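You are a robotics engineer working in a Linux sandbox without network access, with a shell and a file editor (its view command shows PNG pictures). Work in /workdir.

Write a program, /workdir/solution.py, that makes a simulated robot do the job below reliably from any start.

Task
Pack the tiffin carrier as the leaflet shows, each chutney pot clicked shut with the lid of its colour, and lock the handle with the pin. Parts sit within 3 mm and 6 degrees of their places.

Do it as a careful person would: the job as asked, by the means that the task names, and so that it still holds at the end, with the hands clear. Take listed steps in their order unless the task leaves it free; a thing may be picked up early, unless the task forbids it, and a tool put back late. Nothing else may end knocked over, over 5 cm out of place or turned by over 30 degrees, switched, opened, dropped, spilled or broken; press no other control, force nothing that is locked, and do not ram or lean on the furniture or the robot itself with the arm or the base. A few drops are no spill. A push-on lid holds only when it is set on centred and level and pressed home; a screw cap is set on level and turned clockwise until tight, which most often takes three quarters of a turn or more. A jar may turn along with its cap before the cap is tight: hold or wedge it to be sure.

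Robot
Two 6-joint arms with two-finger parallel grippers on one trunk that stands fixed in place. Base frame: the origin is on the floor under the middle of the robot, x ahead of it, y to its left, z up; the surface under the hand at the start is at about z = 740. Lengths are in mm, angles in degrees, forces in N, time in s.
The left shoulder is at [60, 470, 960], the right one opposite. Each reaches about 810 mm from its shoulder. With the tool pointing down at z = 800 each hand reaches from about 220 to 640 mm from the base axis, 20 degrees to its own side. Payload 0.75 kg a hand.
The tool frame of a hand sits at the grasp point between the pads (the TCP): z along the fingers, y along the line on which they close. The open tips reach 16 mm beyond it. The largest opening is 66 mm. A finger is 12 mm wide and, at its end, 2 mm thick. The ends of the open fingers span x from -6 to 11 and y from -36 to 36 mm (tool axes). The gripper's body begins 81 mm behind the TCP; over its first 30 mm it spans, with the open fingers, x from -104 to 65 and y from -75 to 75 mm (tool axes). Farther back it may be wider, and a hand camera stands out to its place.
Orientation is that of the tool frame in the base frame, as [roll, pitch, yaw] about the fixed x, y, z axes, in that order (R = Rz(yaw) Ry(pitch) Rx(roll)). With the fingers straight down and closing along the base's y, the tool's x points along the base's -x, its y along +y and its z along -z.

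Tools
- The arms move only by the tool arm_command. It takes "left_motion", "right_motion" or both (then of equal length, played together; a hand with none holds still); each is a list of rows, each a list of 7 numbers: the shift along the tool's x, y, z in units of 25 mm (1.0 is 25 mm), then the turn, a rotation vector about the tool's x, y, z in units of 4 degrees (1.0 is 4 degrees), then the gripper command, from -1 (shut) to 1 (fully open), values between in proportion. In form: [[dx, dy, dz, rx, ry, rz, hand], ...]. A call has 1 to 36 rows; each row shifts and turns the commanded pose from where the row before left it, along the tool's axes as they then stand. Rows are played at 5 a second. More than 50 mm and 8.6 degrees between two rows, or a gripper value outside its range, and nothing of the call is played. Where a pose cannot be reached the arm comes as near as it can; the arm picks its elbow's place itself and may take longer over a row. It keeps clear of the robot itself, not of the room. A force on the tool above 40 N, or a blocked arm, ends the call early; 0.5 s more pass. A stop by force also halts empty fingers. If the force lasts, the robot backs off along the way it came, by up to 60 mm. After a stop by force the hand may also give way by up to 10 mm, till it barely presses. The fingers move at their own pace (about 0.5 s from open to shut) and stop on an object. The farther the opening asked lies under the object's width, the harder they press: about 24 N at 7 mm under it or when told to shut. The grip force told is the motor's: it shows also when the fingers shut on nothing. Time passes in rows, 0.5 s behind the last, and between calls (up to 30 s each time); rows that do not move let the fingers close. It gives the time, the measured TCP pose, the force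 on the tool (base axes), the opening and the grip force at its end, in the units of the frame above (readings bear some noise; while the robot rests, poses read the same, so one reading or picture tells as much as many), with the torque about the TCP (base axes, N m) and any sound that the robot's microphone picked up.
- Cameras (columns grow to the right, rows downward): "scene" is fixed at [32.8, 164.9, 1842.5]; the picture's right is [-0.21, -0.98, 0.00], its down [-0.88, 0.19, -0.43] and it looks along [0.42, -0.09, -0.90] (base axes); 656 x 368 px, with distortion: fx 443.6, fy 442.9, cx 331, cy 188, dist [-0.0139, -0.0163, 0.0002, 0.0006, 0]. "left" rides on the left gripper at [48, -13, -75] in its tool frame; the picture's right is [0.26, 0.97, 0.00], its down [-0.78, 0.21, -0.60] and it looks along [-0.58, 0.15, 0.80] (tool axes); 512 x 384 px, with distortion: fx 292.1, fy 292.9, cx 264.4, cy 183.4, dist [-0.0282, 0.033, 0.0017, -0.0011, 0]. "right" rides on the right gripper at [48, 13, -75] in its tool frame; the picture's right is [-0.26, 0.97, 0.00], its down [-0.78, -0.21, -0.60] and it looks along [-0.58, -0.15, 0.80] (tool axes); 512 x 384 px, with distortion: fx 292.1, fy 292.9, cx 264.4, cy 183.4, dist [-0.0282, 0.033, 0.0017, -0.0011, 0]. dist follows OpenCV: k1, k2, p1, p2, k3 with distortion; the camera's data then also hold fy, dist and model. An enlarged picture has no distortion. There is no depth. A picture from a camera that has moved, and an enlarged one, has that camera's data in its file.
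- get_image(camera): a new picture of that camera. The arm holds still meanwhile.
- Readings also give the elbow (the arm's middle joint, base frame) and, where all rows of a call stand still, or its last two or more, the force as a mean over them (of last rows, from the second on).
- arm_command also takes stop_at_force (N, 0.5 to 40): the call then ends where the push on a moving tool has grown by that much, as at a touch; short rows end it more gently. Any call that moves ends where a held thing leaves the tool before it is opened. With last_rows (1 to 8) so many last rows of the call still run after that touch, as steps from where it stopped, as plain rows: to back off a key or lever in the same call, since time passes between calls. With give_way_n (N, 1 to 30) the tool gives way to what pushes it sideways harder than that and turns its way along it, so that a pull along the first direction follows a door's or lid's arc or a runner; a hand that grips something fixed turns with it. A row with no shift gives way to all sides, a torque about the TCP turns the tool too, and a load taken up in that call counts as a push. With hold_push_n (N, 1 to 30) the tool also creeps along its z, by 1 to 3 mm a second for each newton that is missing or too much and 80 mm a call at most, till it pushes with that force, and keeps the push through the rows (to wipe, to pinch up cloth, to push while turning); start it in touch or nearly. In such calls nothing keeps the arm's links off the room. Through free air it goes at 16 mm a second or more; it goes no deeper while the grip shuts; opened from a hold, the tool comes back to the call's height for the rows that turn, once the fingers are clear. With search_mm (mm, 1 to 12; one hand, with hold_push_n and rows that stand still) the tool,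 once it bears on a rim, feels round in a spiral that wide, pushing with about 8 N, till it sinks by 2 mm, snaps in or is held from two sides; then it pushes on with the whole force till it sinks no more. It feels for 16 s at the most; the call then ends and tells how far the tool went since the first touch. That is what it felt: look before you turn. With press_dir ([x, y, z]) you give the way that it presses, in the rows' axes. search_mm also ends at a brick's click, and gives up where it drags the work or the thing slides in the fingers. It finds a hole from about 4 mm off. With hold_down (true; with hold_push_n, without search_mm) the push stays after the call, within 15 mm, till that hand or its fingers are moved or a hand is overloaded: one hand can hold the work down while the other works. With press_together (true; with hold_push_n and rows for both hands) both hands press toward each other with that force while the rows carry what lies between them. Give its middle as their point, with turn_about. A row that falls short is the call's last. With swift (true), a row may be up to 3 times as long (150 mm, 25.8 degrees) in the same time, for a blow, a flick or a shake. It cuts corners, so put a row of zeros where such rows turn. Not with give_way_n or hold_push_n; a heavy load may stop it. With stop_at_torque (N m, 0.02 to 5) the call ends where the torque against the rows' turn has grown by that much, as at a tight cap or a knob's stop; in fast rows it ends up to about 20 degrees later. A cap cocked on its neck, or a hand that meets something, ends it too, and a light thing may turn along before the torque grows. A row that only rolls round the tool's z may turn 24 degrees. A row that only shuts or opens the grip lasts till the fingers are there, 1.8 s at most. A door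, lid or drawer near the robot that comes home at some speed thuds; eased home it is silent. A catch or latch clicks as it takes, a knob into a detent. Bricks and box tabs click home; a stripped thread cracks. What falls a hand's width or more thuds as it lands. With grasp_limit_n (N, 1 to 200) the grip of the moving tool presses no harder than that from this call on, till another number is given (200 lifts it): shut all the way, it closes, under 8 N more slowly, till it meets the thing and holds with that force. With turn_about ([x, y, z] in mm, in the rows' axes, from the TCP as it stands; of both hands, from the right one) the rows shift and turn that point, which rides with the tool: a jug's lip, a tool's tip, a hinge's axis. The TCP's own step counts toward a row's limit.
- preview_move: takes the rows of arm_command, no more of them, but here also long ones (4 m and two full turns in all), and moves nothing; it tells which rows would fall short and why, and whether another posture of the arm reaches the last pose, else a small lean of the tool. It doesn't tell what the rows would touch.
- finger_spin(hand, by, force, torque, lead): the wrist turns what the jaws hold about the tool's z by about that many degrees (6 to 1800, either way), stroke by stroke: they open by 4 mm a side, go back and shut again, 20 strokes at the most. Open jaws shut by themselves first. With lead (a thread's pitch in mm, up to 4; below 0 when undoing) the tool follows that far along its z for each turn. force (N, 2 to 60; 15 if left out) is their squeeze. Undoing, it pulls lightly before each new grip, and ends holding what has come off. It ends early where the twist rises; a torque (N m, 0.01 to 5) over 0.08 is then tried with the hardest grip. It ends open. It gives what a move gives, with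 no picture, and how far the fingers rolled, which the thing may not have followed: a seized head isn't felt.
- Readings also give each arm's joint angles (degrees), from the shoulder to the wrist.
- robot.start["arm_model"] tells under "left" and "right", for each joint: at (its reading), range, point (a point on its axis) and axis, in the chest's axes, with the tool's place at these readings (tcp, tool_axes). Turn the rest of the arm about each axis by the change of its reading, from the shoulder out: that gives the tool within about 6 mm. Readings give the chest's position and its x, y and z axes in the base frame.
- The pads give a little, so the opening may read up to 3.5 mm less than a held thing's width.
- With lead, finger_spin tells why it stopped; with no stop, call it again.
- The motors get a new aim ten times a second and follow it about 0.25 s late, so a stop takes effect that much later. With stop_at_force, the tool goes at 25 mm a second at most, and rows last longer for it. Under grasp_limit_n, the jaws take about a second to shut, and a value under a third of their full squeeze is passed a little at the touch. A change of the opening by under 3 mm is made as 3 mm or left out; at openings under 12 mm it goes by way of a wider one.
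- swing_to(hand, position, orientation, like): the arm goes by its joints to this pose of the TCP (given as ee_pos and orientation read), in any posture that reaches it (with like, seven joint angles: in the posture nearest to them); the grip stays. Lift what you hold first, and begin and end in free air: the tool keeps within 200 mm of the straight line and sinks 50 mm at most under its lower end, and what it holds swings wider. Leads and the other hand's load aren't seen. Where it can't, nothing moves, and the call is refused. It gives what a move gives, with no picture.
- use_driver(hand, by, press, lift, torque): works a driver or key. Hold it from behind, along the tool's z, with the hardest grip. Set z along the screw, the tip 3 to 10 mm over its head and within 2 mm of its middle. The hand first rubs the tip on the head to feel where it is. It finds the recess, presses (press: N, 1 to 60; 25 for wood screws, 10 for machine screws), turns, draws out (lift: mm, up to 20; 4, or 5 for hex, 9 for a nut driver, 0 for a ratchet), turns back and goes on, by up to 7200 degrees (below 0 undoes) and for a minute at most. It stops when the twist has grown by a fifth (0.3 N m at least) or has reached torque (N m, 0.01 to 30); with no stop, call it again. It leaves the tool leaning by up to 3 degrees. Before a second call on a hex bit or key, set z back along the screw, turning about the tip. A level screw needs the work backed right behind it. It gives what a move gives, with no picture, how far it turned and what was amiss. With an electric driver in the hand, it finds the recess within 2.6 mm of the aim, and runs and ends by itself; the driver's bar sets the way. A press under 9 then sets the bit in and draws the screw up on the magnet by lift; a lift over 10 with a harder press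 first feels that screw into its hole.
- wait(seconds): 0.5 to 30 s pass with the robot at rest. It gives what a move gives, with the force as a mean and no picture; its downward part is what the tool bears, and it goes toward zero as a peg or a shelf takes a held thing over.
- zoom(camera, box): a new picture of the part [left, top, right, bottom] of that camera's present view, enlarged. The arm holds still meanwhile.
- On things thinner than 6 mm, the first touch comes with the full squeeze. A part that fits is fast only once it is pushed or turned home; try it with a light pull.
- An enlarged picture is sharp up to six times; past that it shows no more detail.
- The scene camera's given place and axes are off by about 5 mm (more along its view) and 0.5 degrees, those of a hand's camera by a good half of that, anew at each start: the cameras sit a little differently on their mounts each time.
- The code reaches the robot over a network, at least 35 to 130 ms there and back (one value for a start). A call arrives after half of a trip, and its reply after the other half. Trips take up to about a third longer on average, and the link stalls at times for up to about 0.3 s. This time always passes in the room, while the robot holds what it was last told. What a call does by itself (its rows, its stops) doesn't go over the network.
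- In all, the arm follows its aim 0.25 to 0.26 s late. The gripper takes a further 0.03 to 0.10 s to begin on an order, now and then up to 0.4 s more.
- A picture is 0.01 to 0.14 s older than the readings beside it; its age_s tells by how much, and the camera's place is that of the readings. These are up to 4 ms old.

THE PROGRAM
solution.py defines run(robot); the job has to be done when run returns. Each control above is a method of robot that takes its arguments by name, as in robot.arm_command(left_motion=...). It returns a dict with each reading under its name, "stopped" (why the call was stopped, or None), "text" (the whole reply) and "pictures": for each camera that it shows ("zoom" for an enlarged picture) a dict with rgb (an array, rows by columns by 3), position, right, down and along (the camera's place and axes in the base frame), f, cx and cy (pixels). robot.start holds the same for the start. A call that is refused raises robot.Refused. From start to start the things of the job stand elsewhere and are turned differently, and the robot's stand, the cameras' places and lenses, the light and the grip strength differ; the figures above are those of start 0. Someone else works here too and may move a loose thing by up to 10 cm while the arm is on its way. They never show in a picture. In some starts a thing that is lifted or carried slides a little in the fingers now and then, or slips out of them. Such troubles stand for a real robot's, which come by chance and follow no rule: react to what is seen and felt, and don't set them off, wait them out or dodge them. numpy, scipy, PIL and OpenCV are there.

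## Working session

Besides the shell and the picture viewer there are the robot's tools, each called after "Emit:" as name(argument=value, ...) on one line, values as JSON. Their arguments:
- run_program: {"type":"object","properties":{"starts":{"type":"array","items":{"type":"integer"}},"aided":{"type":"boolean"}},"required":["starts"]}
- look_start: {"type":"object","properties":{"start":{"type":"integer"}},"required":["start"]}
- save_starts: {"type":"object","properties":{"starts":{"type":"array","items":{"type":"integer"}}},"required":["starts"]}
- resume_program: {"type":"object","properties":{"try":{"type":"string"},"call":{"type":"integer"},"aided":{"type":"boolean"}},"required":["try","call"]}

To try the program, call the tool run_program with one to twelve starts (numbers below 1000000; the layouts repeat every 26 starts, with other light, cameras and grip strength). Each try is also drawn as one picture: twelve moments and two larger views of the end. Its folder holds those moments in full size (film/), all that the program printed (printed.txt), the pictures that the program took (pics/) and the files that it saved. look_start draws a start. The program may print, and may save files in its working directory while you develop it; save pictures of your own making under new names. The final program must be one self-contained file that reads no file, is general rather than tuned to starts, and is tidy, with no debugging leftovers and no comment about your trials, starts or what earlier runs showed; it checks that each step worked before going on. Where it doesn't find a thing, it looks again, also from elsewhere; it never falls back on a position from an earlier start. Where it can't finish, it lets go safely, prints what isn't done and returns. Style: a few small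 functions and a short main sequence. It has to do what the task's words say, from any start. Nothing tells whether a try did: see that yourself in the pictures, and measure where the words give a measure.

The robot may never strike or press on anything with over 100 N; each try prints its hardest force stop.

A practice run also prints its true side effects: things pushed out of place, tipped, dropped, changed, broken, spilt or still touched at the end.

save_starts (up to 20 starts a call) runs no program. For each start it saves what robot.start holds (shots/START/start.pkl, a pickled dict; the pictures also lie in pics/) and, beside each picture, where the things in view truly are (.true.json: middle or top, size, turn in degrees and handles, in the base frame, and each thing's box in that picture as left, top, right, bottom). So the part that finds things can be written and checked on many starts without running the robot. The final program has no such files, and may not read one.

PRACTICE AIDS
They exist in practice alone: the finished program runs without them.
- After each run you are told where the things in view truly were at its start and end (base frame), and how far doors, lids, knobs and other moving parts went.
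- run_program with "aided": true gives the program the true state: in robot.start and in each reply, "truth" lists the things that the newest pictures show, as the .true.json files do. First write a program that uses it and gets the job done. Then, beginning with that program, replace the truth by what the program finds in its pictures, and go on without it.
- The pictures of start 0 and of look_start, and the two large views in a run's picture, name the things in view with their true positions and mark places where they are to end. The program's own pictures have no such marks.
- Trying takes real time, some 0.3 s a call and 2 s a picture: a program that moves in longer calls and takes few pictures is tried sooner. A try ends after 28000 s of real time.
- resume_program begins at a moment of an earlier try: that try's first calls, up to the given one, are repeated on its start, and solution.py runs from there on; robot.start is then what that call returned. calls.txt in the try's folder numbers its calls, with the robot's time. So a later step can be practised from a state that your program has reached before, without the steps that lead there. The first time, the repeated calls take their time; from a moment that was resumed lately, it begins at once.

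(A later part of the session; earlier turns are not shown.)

```bash
cd /workdir && ls && wc -l src/*.py && cat dev/mk.sh && cat dev/e1.py && cat dev/harness.py
```

```text
__pycache__
bak
dev
pics
runs
shots
solution.py
src
start0
tmp
   99 src/a_geo.py
  167 src/b_arm.py
  107 src/c_view.py
  126 src/d_shapes.py
  156 src/e_fit.py
  137 src/f_world.py
  277 src/g_plan.py
  150 src/h_look.py
  172 src/i_hand.py
   96 src/j_job.py
 1487 total
#!/bin/bash
cd /workdir; cat src/[a-y]_*.py dev/harness.py "$@" > solution.py; python3 -m py_compile solution.py
_plan_for=plan_for
def plan_for(w,th,target):
    p=_plan_for(w,th,target); G=p.grip.pose
    note('PLAN',th.name,p.arm.name,p.risk,f'l{np.degrees(np.arcsin(-G[2,0])):.0f} t{np.degrees(np.arcsin(G[2,1])):.0f} d{p.grip.drop:.0f}',th.pose[:3,3],'->',p.target[:3,3]); return p
_press=Arm.press
def press(self,n):
    T=self.tool(); r=_press(self,n); note('  press',n,r,(self.tool()-T)[:3,3]); return r
Arm.press=press
_lower=lower
def lower(arm,T,brink,play,along):
    n=ROBOT.n
    try: _lower(arm,T,brink,play,along)
    finally: note('  lower calls',ROBOT.n-n,(arm.tool()-T)[:3,3])
_nearer=nearer
def nearer(w,a): d=_nearer(w,a); note('  nearer',d); return d
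_take=take
def take(w,plan,th): _take(w,plan,th); plan.arm.resync(); checkpoint(w,'holding '+th.name)
_inspect=inspect
def inspect(w,arm,th,tg):
    try: _inspect(w,arm,th,tg)
    finally:
        f=LOG['fits'][-1]; off=inv(f['T0'])@f['T']; T=ROBOT.last.get('truth') or []
        C=[t for t in T if t['name']=='tiffin carrier']; tr=[]
        for t in T if C else []:
            d=carry(inv(upright([*C[0]['centre'][:2],740],C[0]['yaw']+180)),t['centre'])
            if np.hypot(*d[:2])<70 and t['name'][:5]==th.name[:5].replace('handl','carry').replace('pin','tiffi'): tr.append((d.round().tolist(),t['yaw']-C[0]['yaw'],t['tilt']))
        note('SEEN',th.name,off[:3,3],twist(off),f['share'],tr)
def experiment(w,tag):
    if not tag: survey(w); checkpoint(w,'survey')
    WATCH[0]=True; done=sum(t.packed for t in w.things)-1
    for k,(shape,tg) in enumerate(leaflet(w)):
        if k<done: continue
        for a in w.arms:
            if a.load:
                th=a.load; (insert_pin if shape is PIN else put)(w,a,tg)
                if shape in CAPS.values(): th.pose=tg.pose(); click_shut(w,a,th)
                inspect(w,a,th,tg); th.packed=True; break
        else: pack(w,shape,tg)
        w.packer.resync(); checkpoint(w,shape.name); dump()

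# ================================================================ DEV
import pickle, time, os
np.set_printoptions(suppress=True, precision=1, linewidth=200)
LOG=dict(fits=[],moves=[],notes=[])
class Count:
    def __init__(s,r): s.r=r; s.n=0; s.start=r.start; s.Refused=r.Refused; s.last=r.start
    def __getattr__(s,k):
        f=getattr(s.r,k)
        def g(**kw):
            s.n+=1; out=f(**kw)
            if 'time_s' in out and 'left_ee_pos' in out: s.last=out
            for l in out['text'].split('\n'):
                if any(a in l.lower() for a in ('sound','click','thud','micro')): note('  SOUND',l[:150],[k for k in out if 'sound' in k])
            return out
        return g
def note(*a):
    t=' '.join(f'{x:.2f}' if isinstance(x,float) else str(x) for x in a); LOG['notes'].append(f'[{ROBOT.n+BASE_CALL}] '+t)
def state(w):
    k=lambda t: None if t is None else w.things.index(t)
    return dict(cal=[a.calibration for a in w.arms],things=[(t.pose,t.packed) for t in w.things],clutter=w.clutter,ground=w.ground,
      arms=[dict(wish=a.wish,command=a.command,bias=a.bias,jaws=a.jaws,hold=a.hold,way=a.way,plan=None if a.plan is None else dict(source=a.plan.source,way=a.plan.way,grip=a.plan.grip.__dict__),load=k(a.load)) for a in w.arms])
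def restore(w,s):
    for a,c,d in zip(w.arms,s['cal'],s['arms']):
        a.calibration=c; a.__dict__.update(d); a.load=None if d['load'] is None else w.things[d['load']]
        if d['plan']: a.plan=Plan.__new__(Plan); a.plan.__dict__.update(d['plan']); a.plan.arm=a; a.plan.grip=Grip.__new__(Grip); a.plan.grip.__dict__.update(d['plan']['grip'])
    for t,(p,k) in zip(w.things,s['things']): t.pose,t.packed=p,k
    w.clutter,w.ground=s['clutter'],s['ground']
def checkpoint(w,tag):
    s=state(w); s['tag']=tag; s['call']=ROBOT.n+BASE_CALL; s['key']=key(ROBOT.last)
    pickle.dump(s,open(f'ck_{ROBOT.n+BASE_CALL:04d}.pkl','wb')); note('checkpoint',tag,'t',ROBOT.last.get('time_s'))
def key(r): return np.r_[r['left_ee_pos'],r['right_ee_pos'],r['time_s']] if 'left_ee_pos' in r else np.zeros(7)
def resumed(w):
    global BASE_CALL
    if ROBOT.start['time_s']<1: return None
    import glob
    best=min(((np.abs(s['key']-key(ROBOT.start)).sum(),f) for f in sorted(glob.glob('/workdir/runs/*/ck_*.pkl'))[-400:] for s in [pickle.load(open(f,'rb'))]),key=lambda p:p[0])
    s=pickle.load(open(best[1],'rb')); restore(w,s); BASE_CALL=s['call']; print('resumed',s['tag'],round(best[0],1)); return s['tag']
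BASE_CALL=0; WATCH=[False]
_fit=fit
def fit(views,shape,T,sigma=None,about=None,reach=8.0):
    out=_fit(views,shape,T,sigma,about,reach)
    if WATCH[0] and len(views)<=3 and sigma is not None:
        LOG['fits'].append(dict(n=ROBOT.n+BASE_CALL,views=[{k:v for k,v in w.__dict__.items() if k not in('arm','smooth','clear')}|dict(clear=w.clear>0.5,side=w.arm.side,tool=w.arm.tool(w.q)) for w in views],name=shape.name,pieces=shape.pieces,slack=shape.slack,T0=T,T=out[0],share=out[1],sigma=sigma,about=about))
        A=T if about is None else about; d=inv(A)@out[0]@inv(T)@A
        note(f'  fit#{len(LOG["fits"])-1}',shape.name,'hand' if about is not None else '',out[1],(out[0]-T)[:3,3] if about is None else d[:3,3],twist(d))
    return out
_follow=Arm.follow
def follow(self,path,dither=0.0,**o):
    try: _follow(self,path,dither,**o)
    finally: LOG['moves'].append(dict(n=ROBOT.n+BASE_CALL,side=self.side,wish=self.wish,q=self.q,cmd=self.command,bias=self.bias,rows=len(path),dither=float(np.max(dither)),miss=self.miss(),load=self.load.name if self.load else None,force=self.reply[self.name+'_contact_force'],torque=self.reply[self.name+'_wrist_torque']))
Arm.follow=follow
_jaws=Arm.set_jaws
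def set_jaws(self,opening,force=200.0):
    m=self.miss(); _jaws(self,opening,force); note('  jaws',float(opening),'->',float(self.opening),'F',float(self.reply[self.name+'_finger_force']),'miss',m,self.miss())
Arm.set_jaws=set_jaws
def truth_of(name):
    return [t for t in (ROBOT.last.get('truth') or []) if name.replace('-',' ').split()[0] in t['name']]
def dump():
    pickle.dump(LOG,open('log.pkl','wb')); open('notes.txt','w').write('\n'.join(LOG['notes'])+'\n')
def print(*a,_p=print): note('PRINT',*a); _p(*a) if a and str(a[0])[:5] in('calls','EXC','resum') else None
def run(robot):
    global ROBOT
    ROBOT=Count(robot); w=World(ROBOT); t=time.time()
    try: experiment(w,resumed(w))
    except Exception as e:
        import traceback; print('EXC',traceback.format_exc()[-500:])
    finally: dump(); print(f'calls {ROBOT.n} real {time.time()-t:.0f} cpu {time.process_time():.0f}')
_plan_for=plan_for
def plan_for(w,th,target):
    p=_plan_for(w,th,target); G=p.grip.pose
    note('PLAN',th.name,p.arm.name,p.risk,f'l{np.degrees(np.arcsin(-G[2,0])):.0f} t{np.degrees(np.arcsin(G[2,1])):.0f} d{p.grip.drop:.0f}',th.pose[:3,3],'->',p.target[:3,3]); return p
_press=Arm.press
def press(self,n):
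    T=self.tool(); r=_press(self,n); note('  press',n,r,(self.tool()-T)[:3,3]); return r
Arm.press=press
_lower=lower
def lower(arm,T,brink,play,along):
    n=ROBOT.n; r=_lower(arm,T,brink,play,along); note('  lower',r,'calls',ROBOT.n-n,(arm.tool()-T)[:3,3]); return r
```

```bash
cd /workdir && cat src/a_*.py src/b_*.py src/c_*.py
```

```text
"""Packs the tiffin carrier as its leaflet shows and locks the handle with the pin.

Both arms first calibrate themselves on their own pictures. Every part is then found by fitting
its outline, taken with a grip planned for clearance, measured in the hand, set down and checked.
Lengths are in mm; a pose is a 4 x 4 matrix in the base frame.
"""
import copy
import functools
import itertools

import cv2
import numpy as np
from scipy import ndimage
from scipy.optimize import linear_sum_assignment
from scipy.spatial import ConvexHull, cKDTree
from scipy.spatial.transform import Rotation

X, Y, Z = np.eye(3)
TABLE = 740.0


class Trouble(Exception):
    """A step went wrong in a way that another attempt may mend."""


# ---------------------------------------------------------------- geometry

def unit(v):
    v = np.asarray(v, float)
    return v / (np.linalg.norm(v, axis=-1, keepdims=True) + 1e-12)


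def shift(p):
    T = np.eye(4)
    T[:3, 3] = p
    return T


def turn(degrees):
    """The pose that turns by a rotation vector."""
    T = np.eye(4)
    T[:3, :3] = cv2.Rodrigues(np.radians(np.asarray(degrees, float)))[0]
    return T


def frame(p, z, x):
    """The pose at p with this z axis and its x axis as near to x as can be."""
    z = unit(z)
    y = unit(np.cross(z, x))
    T = shift(p)
    T[:3, :3] = np.column_stack([np.cross(y, z), y, z])
    return T


def inv(T):
    return np.linalg.inv(T)


def carry(T, points):
    return np.asarray(points, float) @ T[:3, :3].T + T[:3, 3]


def twist(T):
    """The rotation vector of a pose, in degrees."""
    return np.degrees(cv2.Rodrigues(np.ascontiguousarray(T[:3, :3]))[0].ravel())


def yaw_of(T):
    return np.degrees(np.arctan2(T[1, 0], T[0, 0]))


def upright(p, yaw=0.0):
    return shift(p) @ turn(Z * yaw)


def blend(A, B, k):
    T = A @ turn(k * twist(inv(A) @ B))
    T[:3, 3] = A[:3, 3] + k * (B[:3, 3] - A[:3, 3])
    return T


def between(A, B, mm, degrees):
    """Poses on the straight way from A to B, B included, in steps no longer than given."""
    n = int(max(np.linalg.norm(B[:3, 3] - A[:3, 3]) / mm, np.linalg.norm(twist(inv(A) @ B)) / degrees)) + 1
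    return [blend(A, B, k / n) for k in range(1, n + 1)]


def solve(residuals, x, sigma, scales, trust=0.25):
    """Robust Gauss-Newton steps from x, one for each scale, with a prior of this sigma about zero."""
    free = np.flatnonzero(sigma)
    x = np.array(x, float)
    for scale in scales:
        r = residuals(x)
        J = np.array([residuals(x + 1e-3 * step) - r for step in np.diag(sigma)[free]]).T * 1e3
        w = trust / (scale * (1 + (r / scale) ** 2)) ** 2
        H = J.T @ (J * w[:, None]) + np.eye(len(free))
        x[free] -= sigma[free] * np.linalg.solve(H, J.T @ (w * r) + x[free] / sigma[free])
    return x


# ---------------------------------------------------------------- arms

UPPER_ARM, FOREARM, HAND = np.array([59.55, 0.0, 300.0]), 300.0, 199.7
JOINT_LOW = np.array([-120.0, -80.0, 24.0, -125.0, 14.0, -168.0])
JOINT_HIGH = np.array([120.0, 67.0, 168.0, 125.0, 121.0, 168.0])
DITHER = np.array([0.5, 1.2, -0.7, 0.7, 0.7, 0.7])
FADING = np.vstack([np.linspace([1.4] * 6, [0.4, 0.4, 0.1, 0.4, 0.4, 1], 14), np.linspace(1.0, 0.5, 5)[:, None] * np.eye(6)[5]])
FRICTION = np.array([0.1, 0.85, 0.35, 0.2, 0.3, 0.2])
STIFFNESS = np.array([1.2, 4.3, 3.5, 0.45, 1.0, 0.1])
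FLEX = 0.2
WIDEST = 66.0


def forward(q):
    """The tool's pose relative to the shoulder at these joint angles."""
    return (turn(Z * q[0]) @ turn(Y * q[1]) @ shift(UPPER_ARM) @ turn(Y * q[2]) @ shift(Z * FOREARM)
            @ turn(Z * q[3]) @ turn(Y * q[4]) @ turn(Z * q[5]) @ shift(Z * HAND))


def inverse(T):
    """The elbow-up joint angles for a tool pose relative to the shoulder; NaN where out of reach."""
    w = T[:3, 3] - HAND * T[:3, 2]
    upper, crank = np.linalg.norm(UPPER_ARM), np.arctan2(UPPER_ARM[0], UPPER_ARM[2])
    cos = (w @ w - upper ** 2 - FOREARM ** 2) / (2 * upper * FOREARM)
    if abs(cos) > 1:
        return np.full(6, np.nan)
    bend = np.arccos(cos)
    lift = np.arctan2(np.hypot(w[0], w[1]), w[2]) - np.arctan2(FOREARM * np.sin(bend), upper + FOREARM * cos)
    q = np.degrees([np.arctan2(w[1], w[0]), lift - crank, bend + crank])
    M = (turn(Z * q[0]) @ turn(Y * (q[1] + q[2]))).T @ T
    wrist = [np.arctan2(M[1, 2], M[0, 2]), np.arccos(np.clip(M[2, 2], -1, 1)), np.arctan2(M[2, 1], -M[2, 0])]
    return np.r_[q, np.degrees(wrist)]


def sag(q):
    """By how much gravity bends each soft joint beyond its command; FLEX times that more goes unread."""
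    upper, fore = np.sin(np.radians([q[1] + 11, q[1] + q[2]]))
    return np.array([0.0, 0.7 * upper + 0.7 * fore, 0.45 * fore, 0.0, 0.0, 0.0])


class Arm:
    """One arm with its calibration: joint offsets, camera mount, shoulder pose and focal length."""

    SIGMA = np.array([1, .7, .7, 2.5, 2.5, 2.5, .4, .4, .4, 3, 3, 4, .5, .5, 4, 4, 3, .003])

    def __init__(self, robot, name):
        self.robot, self.name = robot, name
        self.side = 1.0 if name == "left" else -1.0
        self.shoulder = np.array([60.0, 470.0 * self.side, 960.0])
        self.mount = frame([48, -13 * self.side, -75], [-0.58, 0.155 * self.side, 0.80], [0.259 * self.side, 0.966, 0])
        self.calibration = np.zeros(len(self.SIGMA))
        self.read(robot.start)
        self.wish, self.command, self.bias = self.q.copy(), self.q - sag(self.q), np.zeros(6)
        self.jaws, self.way, self.load, self.plan, self.hold = WIDEST, [], None, None, None

    def read(self, reply):
        T = shift(reply[self.name + "_ee_pos"] - self.shoulder)
        T[:3, :3] = Rotation.from_euler("xyz", reply[self.name + "_orientation"], degrees=True).as_matrix()
        self.q, self.opening, self.reply = inverse(T), reply[self.name + "_opening"], reply

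    def base(self):
        return shift(self.shoulder + self.calibration[14:17]) @ turn([*self.calibration[12:14], 0])

    def tool(self, q=None):
        """Where the tool truly is at these joint readings, by default the present ones."""
        q = self.q if q is None else q
        return self.base() @ forward(q + self.calibration[:6] + FLEX * sag(q))

    def lens(self):
        """The camera's pose in the tool's frame."""
        return shift(self.calibration[9:12]) @ self.mount @ turn(self.calibration[6:9])

    def joints(self, T, spare=0.0):
        """The joint readings at which the tool is truly at T, or None if it cannot get there."""
        q = inverse(inv(self.base()) @ T) - self.calibration[:6]
        q -= FLEX * sag(q)
        return q if np.all((q > JOINT_LOW + spare) & (q < JOINT_HIGH - spare)) else None

    def mirrored(self, q):
        return np.array(q, float) * [self.side, 1, 1, self.side, 1, self.side]

    def send(self, commands, **options):
        """Plays these joint commands as rows; a call that ends early raises Trouble."""
        for start in range(0, len(commands), 36):
            part = commands[start:start + 36]
            poses = [forward(q) for q in [self.command] + part]
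            steps = [inv(A) @ B for A, B in zip(poses, poses[1:])]
            rows = [[*map(float, S[:3, 3] / 25), *map(float, twist(S) / 4), 2 * self.jaws / WIDEST - 1] for S in steps]
            self.read(self.robot.arm_command(**{self.name + "_motion": rows}, **options))
            self.command = part[-1]
            if self.reply["stopped"]:
                why, self.command, self.wish = self.reply["stopped"], self.q - sag(self.q), self.q.copy()
                self.resync()
                raise Trouble(f"the {self.name} arm stopped: {why}")

    def resync(self):
        """Sets the robot's commanded pose anew, so that it and the one kept here agree."""
        T = forward(self.command)
        like = np.insert(self.mirrored(self.command) * [-1, 1, 1, -1, 1, -1], 2, 0.0)
        try:
            self.read(self.robot.swing_to(
                hand=self.name, position=(T[:3, 3] + self.shoulder).tolist(), like=like.tolist(),
                orientation=Rotation.from_matrix(T[:3, :3]).as_euler("xyz", degrees=True).tolist()))
        except self.robot.Refused:
            pass

    def follow(self, path, dither=0.0):
        """Passes through these joint readings, a row each. Dither frees the joints from their friction."""
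        shakes = DITHER * dither * (-1.0) ** np.arange(len(path))[:, None]
        pushes = FRICTION * np.clip(np.diff([self.wish, *path], axis=0) / 0.1, -1, 1) * (0.4 if np.any(dither) else 1.0)
        extras = [*(pushes + shakes), 0 if np.any(dither) else pushes[-1], 0]
        self.wish = path[-1]
        self.send([q - sag(q) + self.bias + extra for q, extra in zip([*path, path[-1], path[-1]], extras)])

    def travel(self, *stops, mm=32.0):
        """Moves by the joints through these readings, gently at both ends."""
        fine = np.vstack([np.linspace(a, b, int(abs(a - b).max() / 3) + 2) for a, b in zip([self.wish, *stops], stops)])
        steps = [inv(forward(a)) @ forward(b) for a, b in zip(fine, fine[1:])]
        run = np.r_[0, np.cumsum([max(np.linalg.norm(S[:3, 3]) / mm, np.linalg.norm(twist(S)) / 6.5) for S in steps])]
        n = int(run[-1]) + 3
        at = np.cumsum(np.minimum(np.minimum(np.arange(1, n + 1), np.arange(n, 0, -1)), 2.5))
        self.follow(list(np.column_stack([np.interp(at / at[-1] * run[-1], run, angles) for angles in fine.T])))

    def line(self, *stops, mm=10.0, dither=1.0):
        """Moves the tool straight through these poses; with dither it ends by letting that die away."""
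        path = [self.joints(P) for A, B in zip([self.tool(self.wish), *stops], stops) for P in between(A, B, mm, 3.0)]
        if any(q is None for q in path) or abs(np.diff([self.wish] + path, axis=0)).max() > 30:
            raise Trouble(f"the {self.name} arm cannot reach")
        fading = FADING if dither else FADING[:0]
        self.follow(path + [path[-1]] * len(fading), dither * np.vstack([np.ones((len(path), 6)), fading]))

    def miss(self):
        """From where the tool is to where it should be."""
        return self.tool(self.wish)[:3, 3] - self.tool()[:3, 3]

    def settle(self, T, within=0.7, height=2.5):
        """Brings the tool to T in free air, this near across and in height, and learns the joints' bias."""
        least = np.inf
        for attempt in range(8):
            self.line(T)
            least = min(least, np.linalg.norm(self.miss()))
            if np.linalg.norm(self.miss() / [within, within, height]) < 1 + 0.1 * attempt:
                return
            if least > 7 and attempt >= 2:
                self.bias = np.zeros(6)
                raise Trouble(f"something is in the {self.name} hand's way")
            self.bias = np.clip(self.bias + np.clip(self.wish - self.q, -0.6, 0.6) / (2 + attempt / 2), -1, 1)

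    def press(self, newtons):
        """Pushes straight down on what the tool touches, eases off again, and tells whether it clicked."""
        levers = np.array([(forward(self.q + step) - forward(self.q))[2, 3] for step in np.eye(6)]) / np.radians(1000)
        rest = self.q - sag(self.q) + self.bias
        self.send([rest - k * newtons * levers / STIFFNESS for k in (0.1, 0.2, 0.4, 0.6, 0.8, 0.9, 1, 1, 1, 0.6, 0.3, 0)])
        self.wish = self.q.copy()
        return "click" in self.reply["text"]

    def holding(self):
        return self.load is not None and self.opening > 0.5 * self.plan.grip.width

    def set_jaws(self, opening, force=200.0):
        self.jaws = float(np.clip(opening, 0, WIDEST))
        self.send([self.command] * 2, grasp_limit_n=force)

    def look(self, box=(0, 0, 512, 384)):
        reply = self.robot.zoom(camera=self.name, box=[int(edge) for edge in box])
        return View(self, reply["pictures"]["zoom"])

# ---------------------------------------------------------------- pictures

def finger_corners(opening):
    """The corners of each finger's hull, in the tool's frame."""
    rings = [(16.5, -4.5, 8.5, 0, 2), (-29, -22, 23, 4, 22), (-47, -28, 28, 7, 27), (-57, -22, 22, 8, 27)]
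    return [np.array([[x, side * (opening / 2 + y), z] for z, x0, x1, y0, y1 in rings for x in (x0, x1) for y in (y0, y1)])
            for side in (1, -1)]


class View:
    """A picture of a hand camera, with the arm's readings at that moment."""

    def __init__(self, arm, picture):
        self.arm, self.q, self.rgb = arm, arm.q.copy(), picture["rgb"]
        self.f, self.centre = picture["f"], np.array([picture["cx"], picture["cy"]])
        self.smooth = cv2.GaussianBlur(self.rgb.astype(np.float32), (0, 0), 0.7)
        self.clear = np.ones(self.rgb.shape[:2], np.float32)
        self.place()
        for corners in finger_corners(arm.opening):
            self.cover(carry(arm.tool(), corners), 1.5)

    def place(self):
        """Works out where the camera was, by the arm's present calibration."""
        self.pose = self.arm.tool(self.q) @ self.arm.lens()
        self.eye, self.focal = self.pose[:3, 3], self.f * (1 + self.arm.calibration[17])

    def project(self, points):
        P = (points - self.eye) @ self.pose[:3, :3]
        return self.centre + self.focal * P[..., :2] / np.maximum(P[..., 2:], 3.0)

    def pixel(self, point):
        """The size of a pixel at this point."""
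        return max((point - self.eye) @ self.pose[:3, 2], 3.0) / self.focal

    def shadow(self, points, margin):
        """1 in the part of the picture that a convex body takes up, 0 elsewhere."""
        pad = margin * np.vstack([np.eye(3), -np.eye(3)])
        hull = cv2.convexHull(self.project((points[:, None] + pad).reshape(-1, 3)).astype(np.int32))
        return cv2.fillConvexPoly(np.zeros_like(self.clear), hull, 1.0)

    def cover(self, points, margin):
        self.clear = self.clear * (1 - self.shadow(points, margin))

    def through(self, points):
        """The view through an opening with these corners."""
        view = copy.copy(self)
        view.clear = self.clear * self.shadow(points, 0.0)
        return view

    def sample(self, uv):
        """Colours at these pixels, and whether each is in the picture and not hidden."""
        flat = uv.reshape(-1, uv.shape[-2], 2).astype(np.float32)
        colours, clear = (cv2.remap(image, flat, None, cv2.INTER_LINEAR) for image in (self.smooth, self.clear))
        return colours.reshape(uv.shape[:-1] + (3,)), clear.reshape(uv.shape[:-1]) > 0.99


def match_features(views):
    """Pairs of like features in two views: both views' numbers and both normalised image points."""
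    sift = cv2.SIFT_create(900, contrastThreshold=0.015, enable_precise_upscale=True)
    found, pairs = [], []
    for view in views:
        mask = cv2.erode(view.clear, np.ones((15, 15))).astype(np.uint8)
        keys, marks = sift.detectAndCompute(cv2.cvtColor(view.rgb, cv2.COLOR_RGB2GRAY), mask)
        if len(keys) > 5:
            rays = (np.array([key.pt for key in keys]) - view.centre) / view.f
            found.append((views.index(view), rays, np.sqrt(marks / marks.sum(1, keepdims=True))))
    for (i, rays_i, marks_i), (j, rays_j, marks_j) in itertools.combinations(found, 2):
        cost = 1 - marks_i @ marks_j.T
        best, two = cost.argmin(1), np.partition(cost, 1, axis=1)
        good = (two[:, 0] < 0.55 * two[:, 1]) & (cost.argmin(0)[best] == np.arange(len(best)))
        if good.sum() >= 5:
            pairs.append(np.column_stack([np.tile([i, j], (good.sum(), 1)), rays_i[good], rays_j[best[good]]]))
    return np.vstack(pairs)


def feature_rays(views, pairs):
    """For both ends of each pair: the camera's rotation, its place and the ray to the feature."""
    poses, zooms = np.array([view.pose for view in views]), np.array([view.focal / view.f for view in views])
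    for end in (0, 1):
        k = pairs[:, end].astype(int)
        rays = np.column_stack([pairs[:, 2 + 2 * end:4 + 2 * end] / zooms[k, None], np.ones(len(k))])
        yield poses[k, :3, :3], poses[k, :3, 3], np.einsum("nij,nj->ni", poses[k, :3, :3], rays)


def epipolar_misses(views, pairs):
    """By how many pixels the two rays of each pair miss each other."""
    (Ra, pa, a), (Rb, pb, b) = feature_rays(views, pairs)
    na, nb = np.cross(pb - pa, a), np.cross(pb - pa, b)
    slopes = np.hstack([np.einsum("nji,nj->ni", Rb, na)[:, :2], np.einsum("nji,nj->ni", Ra, nb)[:, :2]])
    return views[0].f * np.sum(na * b, 1) / np.linalg.norm(slopes, axis=1)


def calibrate(arms, views, misses, scales, more=()):
    """Fits both arms' calibrations, and more unknowns of these sigmas, so that misses(unknowns) vanish."""
    def residuals(x):
        for arm, c in zip(arms, x[:36].reshape(2, 18)):
            arm.calibration = c.copy()
        for view in views:
            view.place()
        return misses(x[36:])

    start = np.concatenate([arm.calibration for arm in arms] + [np.zeros(len(more))])
    x = solve(residuals, start, np.r_[Arm.SIGMA, Arm.SIGMA, more], scales)
    residuals(x)
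    return x[36:]
```

```bash
cd /workdir && cat src/d_*.py src/e_*.py
```

```text
# ---------------------------------------------------------------- the parts' shapes

def disc(radius, z, n=72, x=0.0):
    a = np.arange(n) * 2 * np.pi / n
    return np.column_stack([x + radius * np.cos(a), radius * np.sin(a), np.full(n, float(z))])


def can(radius, z0, z1, n=48):
    return np.vstack([disc(radius, z0, n), disc(radius, z1, n)])


def rod(radius, x0, x1, z=0.0, n=32):
    return can(radius, x0, x1, n)[:, [2, 0, 1]] + Z * z


def box(xs, ys, zs):
    return np.array(list(itertools.product(xs, ys, zs)), float)


def ball(radius, n=400):
    z, a = np.linspace(-1, 1, n), np.arange(n) * np.pi * (3 - 5 ** 0.5)
    return radius * np.column_stack([np.sqrt(1 - z * z) * np.cos(a), np.sqrt(1 - z * z) * np.sin(a), z])


def span(low, high, step=4.0):
    return np.linspace(low, high, int((high - low) / step) + 2)


def beads(radius, *points):
    """Spheres as rows of x, y, z and radius; bodies to keep clear of are made of them."""
    points = np.vstack(points)
    return np.column_stack([points, np.full(len(points), float(radius))])


def carry_beads(T, body):
    return np.column_stack([carry(T, body[:, :3]), body[:, 3]])


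def likeness(colours, cue):
    """From 0 to 1: how much these colours look like a part with this cue, and not like the table."""
    logs = np.log(colours + 4)
    a, b = logs[..., 0] - logs[..., 1], logs[..., 1] - logs[..., 2]
    ramp = lambda v, low, high: np.clip((v - low) / (high - low), 0, 1)
    if cue == "green":
        return ramp(-a, 0.05, 0.3) * ramp(b, -0.02, 0.1)
    if cue == "red":
        return ramp(1.3 * a - b, 0.15, 0.55)
    if cue == "food":
        return ramp(b - 1.3 * a, 0.08, 0.3) * ramp(a, -0.15, -0.05)
    if cue == "black":
        return ramp(-logs[..., 0], -5.0, -4.3) * ramp(-a - b, -0.6, -0.3)
    if cue == "vivid":
        return ramp(abs(1.3 * a - b), 0.18, 0.32)
    if cue == "paper":
        return ramp(logs[..., 1], 4.6, 4.9) * ramp(-a - b, -0.6, -0.3)
    return ramp(-a - b, -0.6, -0.15)


class Shape:
    """A rigid part as convex pieces, each with the colour cue of its outline ("any": just an edge).

    The first piece's cue and its middle height serve to find the part. body is what a hand must keep clear
    of, rest the height of its origin above the table, period the turn after which it looks the same (0: it
    is round), freedom the sigma of its pose as it lies about, and slack how far its outline may stray.
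    """

    def __init__(self, name, pieces, body=(), rest=0.0, period=0, freedom=(8, 8, 5, 0, 0, 0), slack=0.15, rough=None):
        self.name, self.pieces, self.rest, self.period, self.rough = name, pieces, rest, period, rough or self
        self.body, self.freedom, self.slack = np.vstack([np.zeros((0, 4)), *body]), np.array(freedom, float), slack
        self.corners = np.vstack([points for points, _ in pieces])
        self.middle = (self.corners.min(0) + self.corners.max(0)) / 2
        self.hull = np.vstack([self.corners, self.corners[self.corners[:, 2] < 100] * [1, 1, 0]])
        self.size = np.linalg.norm(self.corners - self.middle, axis=1).max()

    def posed(self, T):
        """The pieces, moved or stretched by T."""
        return [(carry(T, points), cue) for points, cue in self.pieces]


RIM, RIM_HEIGHT, TIN_FLOOR, SEAT, PITCH = 61.5, 48.4, 4.0, 6.0, 42.0
LANE, WELL, QUARTER, CAP_HEIGHT, HANDLE_HEIGHT = 31.5, 38.1, 25.0, 20.0, 151.0
POST, POST_TOP, HOLE_HEIGHT = 67.5, 174.3, 159.5
TURNING = (8, 8, 3, 0, 0, 6)

TIN = Shape("tin", [(disc(RIM, RIM_HEIGHT, 96), "steel")]
            + [(box([62 * sx, 75 * sx], [8.5 * sy, 11 * sy], [44]), "steel") for sx in (1, -1) for sy in (1, -1)],
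            [beads(1, *(disc(RIM - 1, z, 96) for z in span(12, 47, 8))), beads(3, box([-72, -66, 66, 72], [-9, 9], [37]))],
            period=180, freedom=TURNING)
RIM_TOP = [(disc(60.85, RIM_HEIGHT, 128), 1.7)] + [
    (box(span(64 * sx, 73 * sx, 2 * sx), [9.75 * sy], [41.1]), 2.4) for sx in (1, -1) for sy in (1, -1)]
INSIDES = [
    Shape("ribbed tin", [(box(span(-46, 46, 3), [y], [17.3]), 2.4) for y in (-15.5, 15.5)],
          [beads(1, box(span(-48, 48), [-15.5, 15.5], [16.3]))]),
    Shape("three-well tin", [(disc(18.1, 12.6, 36, x), 1.8) for x in (-WELL, 0, WELL)],
          [beads(1, *(disc(18, 11.6, 24, x) for x in (-WELL, 0, WELL)))]),
    Shape("quartered tin", [(box(span(-55, 55, 3), [0], [26.5]), 2.4), (box([0], span(-55, 55, 3), [26.5]), 2.4)],
          [beads(1, box(span(-58, 58), [0], [18, 25.5]), box([0], span(-58, 58), [18, 25.5]))])]
TINS = [Shape(inside.name, RIM_TOP + inside.pieces, [TIN.body, inside.body], period=180, freedom=TURNING, rough=TIN)
        for inside in INSIDES]

BASE = Shape("base", [(disc(72, 6, 96), "steel")])
POSTS = Shape("uprights", [(np.vstack([box([s * (POST - 1.25), s * (POST + 1.25)], [-7, 7], [130, 166.3]),
                                       box([s * (POST - 1), s * (POST + 1)], [-2.4, 2.4], [POST_TOP])]), "any") for s in (1, -1)])
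CARRIER = Shape("carrier", BASE.pieces + POSTS.pieces,
                [beads(5, disc(67, 6, 64)), beads(1.3, box([-POST, POST], [-5.7, 0, 5.7], span(10, POST_TOP - 1)))],
                period=180, freedom=TURNING)
LID = Shape("tiffin lid", [(disc(62, 9, 96), "steel"), (can(17.6, 9.8, 19), "black")],
            [beads(3, *(disc(r, 6, 64) for r in (25, 42, 59)), disc(14.5, 16, 16))], freedom=(8, 8, 3, 0, 0, 0))
HANDLE = Shape("handle", [(box([-78, 78], [-14, 14], [2.5]), "steel"),
                          (np.vstack([rod(9, -33.5, 33.5, 44), rod(7.5, -35, 35, 44)]), "black")],
               [beads(2, box(span(-76, 76), [-12, 0, 12], [1])), beads(3, box([-46, 46], [-8, 8], span(4, 44))),
                beads(9, box(span(-36, 36), [0], [44]))], rest=20.6, period=180, freedom=TURNING)
PIN = Shape("pin", [(rod(3, -78, 77), "steel"), (np.vstack([rod(9, -100.5, -81.5), rod(7.5, -102, -80)]), "black")],
            [beads(3, box(span(-78, 77), [0], [0])), beads(9, box(span(-95, -87), [0], [0]))],
            rest=24.2, period=360, freedom=TURNING)
STAND = beads(2, box(span(-90, 90, 6), span(-22, 22, 6), [6]), box([-66, -60, -54, 54, 60, 66], span(-22, 22), [20]))

ROLL = Shape("cheela roll", [(rod(12.8, -34.5, 34.5), "food")],
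             [beads(13, box(span(-22, 22), [0], [0])), beads(4, rod(9, -31, 31, n=10))],
             rest=12.6, period=180, freedom=(8, 8, 5, 0, 6, 8), slack=0.4)
LADDOO = Shape("laddoo", [(ball(16.6), "food")], [beads(17, np.zeros(3))], rest=16.3, slack=0.4)
POTS = {colour: Shape(colour + " pot", [(can(15.7, 0.5, 26.7), colour)], [beads(3, can(13, 3, 24, 20), can(13, 10, 17, 20))])
        for colour in ("green", "red")}
CAPS = {colour: Shape(colour + " lid", [(can(18, 0, 9.5), colour)], [beads(5, disc(12.8, 5, 16), disc(4, 5, 4))])
        for colour in ("green", "red")}

# ---------------------------------------------------------------- finding and fitting

def outline(view, points, T):
    """Points along a convex piece's outline in a view, with their pixels and outward normals."""
    uv = view.project(carry(T, points))
    k = cv2.convexHull(uv.astype(np.float32), returnPoints=False)[:, 0]
    k = np.r_[k, k[0]]
    sides = np.diff(uv[k], axis=0)
    run = np.r_[0, np.cumsum(np.linalg.norm(sides, axis=1))]
    n = int(np.clip(run[-1] / 4, 12, 100))
    at = (np.arange(n) + 0.5) * run[-1] / n
    P = np.column_stack([np.interp(at, run, points[k, axis]) for axis in range(3)])
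    along = unit(sides[np.minimum(np.searchsorted(run, at, "right"), len(sides)) - 1])
    return P, view.project(carry(T, P)), np.column_stack([along[:, 1], -along[:, 0]])


def edge_profiles(view, points, cue, T, s, wide):
    """Across a convex piece's outline, at these offsets: how strong an edge is, and how like the piece's own."""
    P, uv, normal = outline(view, points, T)
    at = lambda d: view.sample(uv[:, None] + normal[:, None] * (s + d)[:, None])
    (within, clear_within), (beyond, clear_beyond) = at(-wide), at(wide)
    if cue == "any":
        likely = np.linalg.norm(np.log(within + 20) - np.log(beyond + 20), axis=2) / 0.3
    else:
        likely = (likeness(within, cue) - likeness(beyond, cue)) / 0.7
    return P, uv, normal, np.linalg.norm(at(0.5)[0] - at(-0.5)[0], axis=2), likely * clear_within * clear_beyond


def ridge_profiles(view, points, width, T, s):
    """The same across a bright level strip of this width, such as the top of a steel rim."""
    ahead = unit(np.gradient(points, axis=0))
    uv, on, beside = (view.project(carry(T, points + d)) for d in (0, ahead, np.cross(Z, ahead) * width / 2))
    normal = unit(on - uv)[:, ::-1] * [1, -1]
    half = np.maximum(abs(np.sum((beside - uv) * normal, 1, keepdims=True)), 1.0)
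    samples = [view.sample(uv[:, None] + normal[:, None] * (s + side * (half + d))[..., None]) for d in (-0.8, 0.8) for side in (1, -1)]
    white = np.log([np.minimum(colours[..., 1], colours[..., 2]) + 20 for colours, _ in samples])
    strength = np.sqrt(np.maximum(white[:2] - white[2:], 0).prod(0))
    return points, uv, normal, strength, strength / 0.1 * samples[2][1] * samples[3][1]


def edge_marks(view, shape, T, reach, plain=True):
    """For each outline point in sight: the point, the edge's pixel, the normal, the edge's offset in mm
    and whether there is a likely edge within reach at all. Pieces without a colour cue count if plain."""
    mm = view.pixel(carry(T, shape.middle))
    far = max(reach / mm, 1.5)
    step = max(0.5, far / 24)
    s = np.arange(-round(far / step), round(far / step) + 1) * step
    marks = [np.zeros((0, 9))]
    for points, cue in [piece for piece in shape.pieces if plain or piece[1] != "any"]:
        if isinstance(cue, str):
            P, uv, normal, strength, likely = edge_profiles(view, points, cue, T, s, 1.5 if cue == "any" else max(2, 0.5 / mm))
        else:
            P, uv, normal, strength, likely = ridge_profiles(view, points, cue, T, s)
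        likely = np.clip(likely, 0, 1)
        k = np.argmax((np.sqrt(strength) * likely * np.exp(-(s / far) ** 2))[:, 1:-1], 1) + 1
        rows = np.arange(len(k))
        low, peak, high = (strength[rows, k + d] for d in (-1, 0, 1))
        offset = s[k] + step * np.clip((low - high) / np.minimum(2 * (low - 2 * peak + high), -1e-3), -1, 1)
        found = likely[rows, k] > 0.3
        marks.append(np.column_stack([P, uv + normal * offset[:, None], normal, offset * mm, found])[view.sample(uv)[1]])
    return np.vstack(marks)


def mark_misses(view, T, marks):
    """By how many pixels the outline at pose T misses these edge marks."""
    return np.sum((view.project(carry(T, marks[:, :3])) - marks[:, 3:5]) * marks[:, 5:7], axis=1)


def nudge(T, x, about):
    return about @ shift(x[:3]) @ turn(x[3:]) @ inv(about) @ T


def views_of(views, shape, T, most=8):
    """Those views that show this place best."""
    point = carry(T, shape.middle)
    seen = [view for view in views if view.sample(view.project(point[None]))[1][0]]
    return sorted(seen, key=lambda view: view.pixel(point) / unit(view.eye - point)[2] ** 2)[:most]


def support(views, shape, T):
    """The share of the outline in sight that has an edge right on it; 0 if too little is in sight."""
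    hits = []
    for view in views:
        near = 2 * shape.slack + max(0.25, 0.7 * view.pixel(carry(T, shape.middle)))
        marks = edge_marks(view, shape, T, min(2.0, 2 * near), shape.pieces[0][1] == "any")
        hits += list(marks[:, 8] * (abs(marks[:, 7]) < near))
    return np.mean(hits) if len(hits) >= 15 else 0.0


def fit(views, shape, T, sigma=None, about=None, reach=8.0):
    """The pose near T at which the shape's outline lies on the pictures' edges, and its support.

    sigma tells how free the pose is along and about the axes of the frame about (by default the part's own).
    """
    sigma = shape.freedom if sigma is None else np.array(sigma, float)
    about = T if about is None else about
    x = np.zeros(6)
    for reach in np.geomspace(reach, 1.0, 6) if views else ():
        now = nudge(T, x, about)
        seen = [(view, view.pixel(carry(now, shape.middle)), edge_marks(view, shape, now, reach, reach <= 2.2)) for view in views]
        seen = [(view, mm, marks[marks[:, 8] > 0]) for view, mm, marks in seen]

        def misses(x):
            moved = nudge(T, x, about)
            return np.concatenate([mark_misses(view, moved, marks) * mm / np.hypot(shape.slack, 0.4 * mm)
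                                   for view, mm, marks in seen])

        x = solve(misses, x, sigma, [1.5 * reach] * 2, trust=0.3 * reach)
    return nudge(T, x, about), support(views, shape, nudge(T, x, about))


def plan_view(views, cue, xs, ys, z, steep=8, doubt=1e-3):
    """The mean likeness of each point of a level grid over the views, the steep ones counting most."""
    grid = np.dstack([*np.meshgrid(xs, ys, indexing="ij"), np.full((len(xs), len(ys)), z)]).astype(np.float32)
    total, weight = np.zeros((2,) + grid.shape[:2], np.float32)
    for view in views:
        colours, clear = view.sample(view.project(grid))
        w = clear * unit(view.eye - grid)[..., 2] ** steep
        total += w * likeness(colours, cue)
        weight += w
    return total / np.maximum(weight, doubt)


def stencil(shape, yaw, step):
    """A filter that answers to the shape's outline from above: plus just inside it, minus just outside."""
    cue, half = shape.pieces[0][1], int((np.linalg.norm(shape.corners[:, :2], axis=1).max() + 8) / step)
    cover = np.zeros((16 * half + 8,) * 2, np.uint8)
    for points, _ in shape.pieces:
        if abs(points[:, 2].mean() - shape.pieces[0][0][:, 2].mean()) < 5:
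            flat = carry(turn(Z * yaw), points)[:, 1::-1] * 8 / step + 8 * half + 4
            cv2.fillConvexPoly(cover, cv2.convexHull(flat.astype(np.int32)), 255)
    cover = cv2.resize(cover.astype(np.float32), (2 * half + 1,) * 2, interpolation=cv2.INTER_AREA)
    kernel = cv2.GaussianBlur(cover, (0, 0), 1.0 / step) - cv2.GaussianBlur(cover, (0, 0), 4.0 / step)
    return 2 * kernel / abs(kernel).sum()


def find(views, shape, low, high, count, z=None):
    """Up to count fitted poses of the shape between these corners of the table, each with its support."""
    step, z, fine, shape = 2.0, TABLE + shape.rest if z is None else z, shape, shape.rough
    xs, ys = (np.arange(a - shape.size, b + shape.size, step) for a, b in zip(low, high))
    image = plan_view(views, shape.pieces[0][1], xs, ys, z + shape.pieces[0][0][:, 2].mean())
    best, yaws = np.zeros((2,) + image.shape, np.float32)
    for yaw in np.arange(0, max(shape.period, 1), 150 / shape.size):
        answer = cv2.filter2D(image, -1, stencil(shape, yaw, step), borderType=cv2.BORDER_REPLICATE)
        yaws[answer > best], best = yaw, np.maximum(best, answer)
    found = []
    for _ in range(count):
        i, j = np.unravel_index(best.argmax(), best.shape)
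        T = upright([xs[i], ys[j], z], yaws[i, j])
        for model in dict.fromkeys([shape, fine]):
            T, share = fit(views_of(views, shape, T), model, T, reach=6.0)
        found.append((T, share))
        cv2.circle(best, (int(j), int(i)), int(0.8 * shape.size / step), 0.0, -1)
    return sorted(found, key=lambda pair: -pair[1])
```

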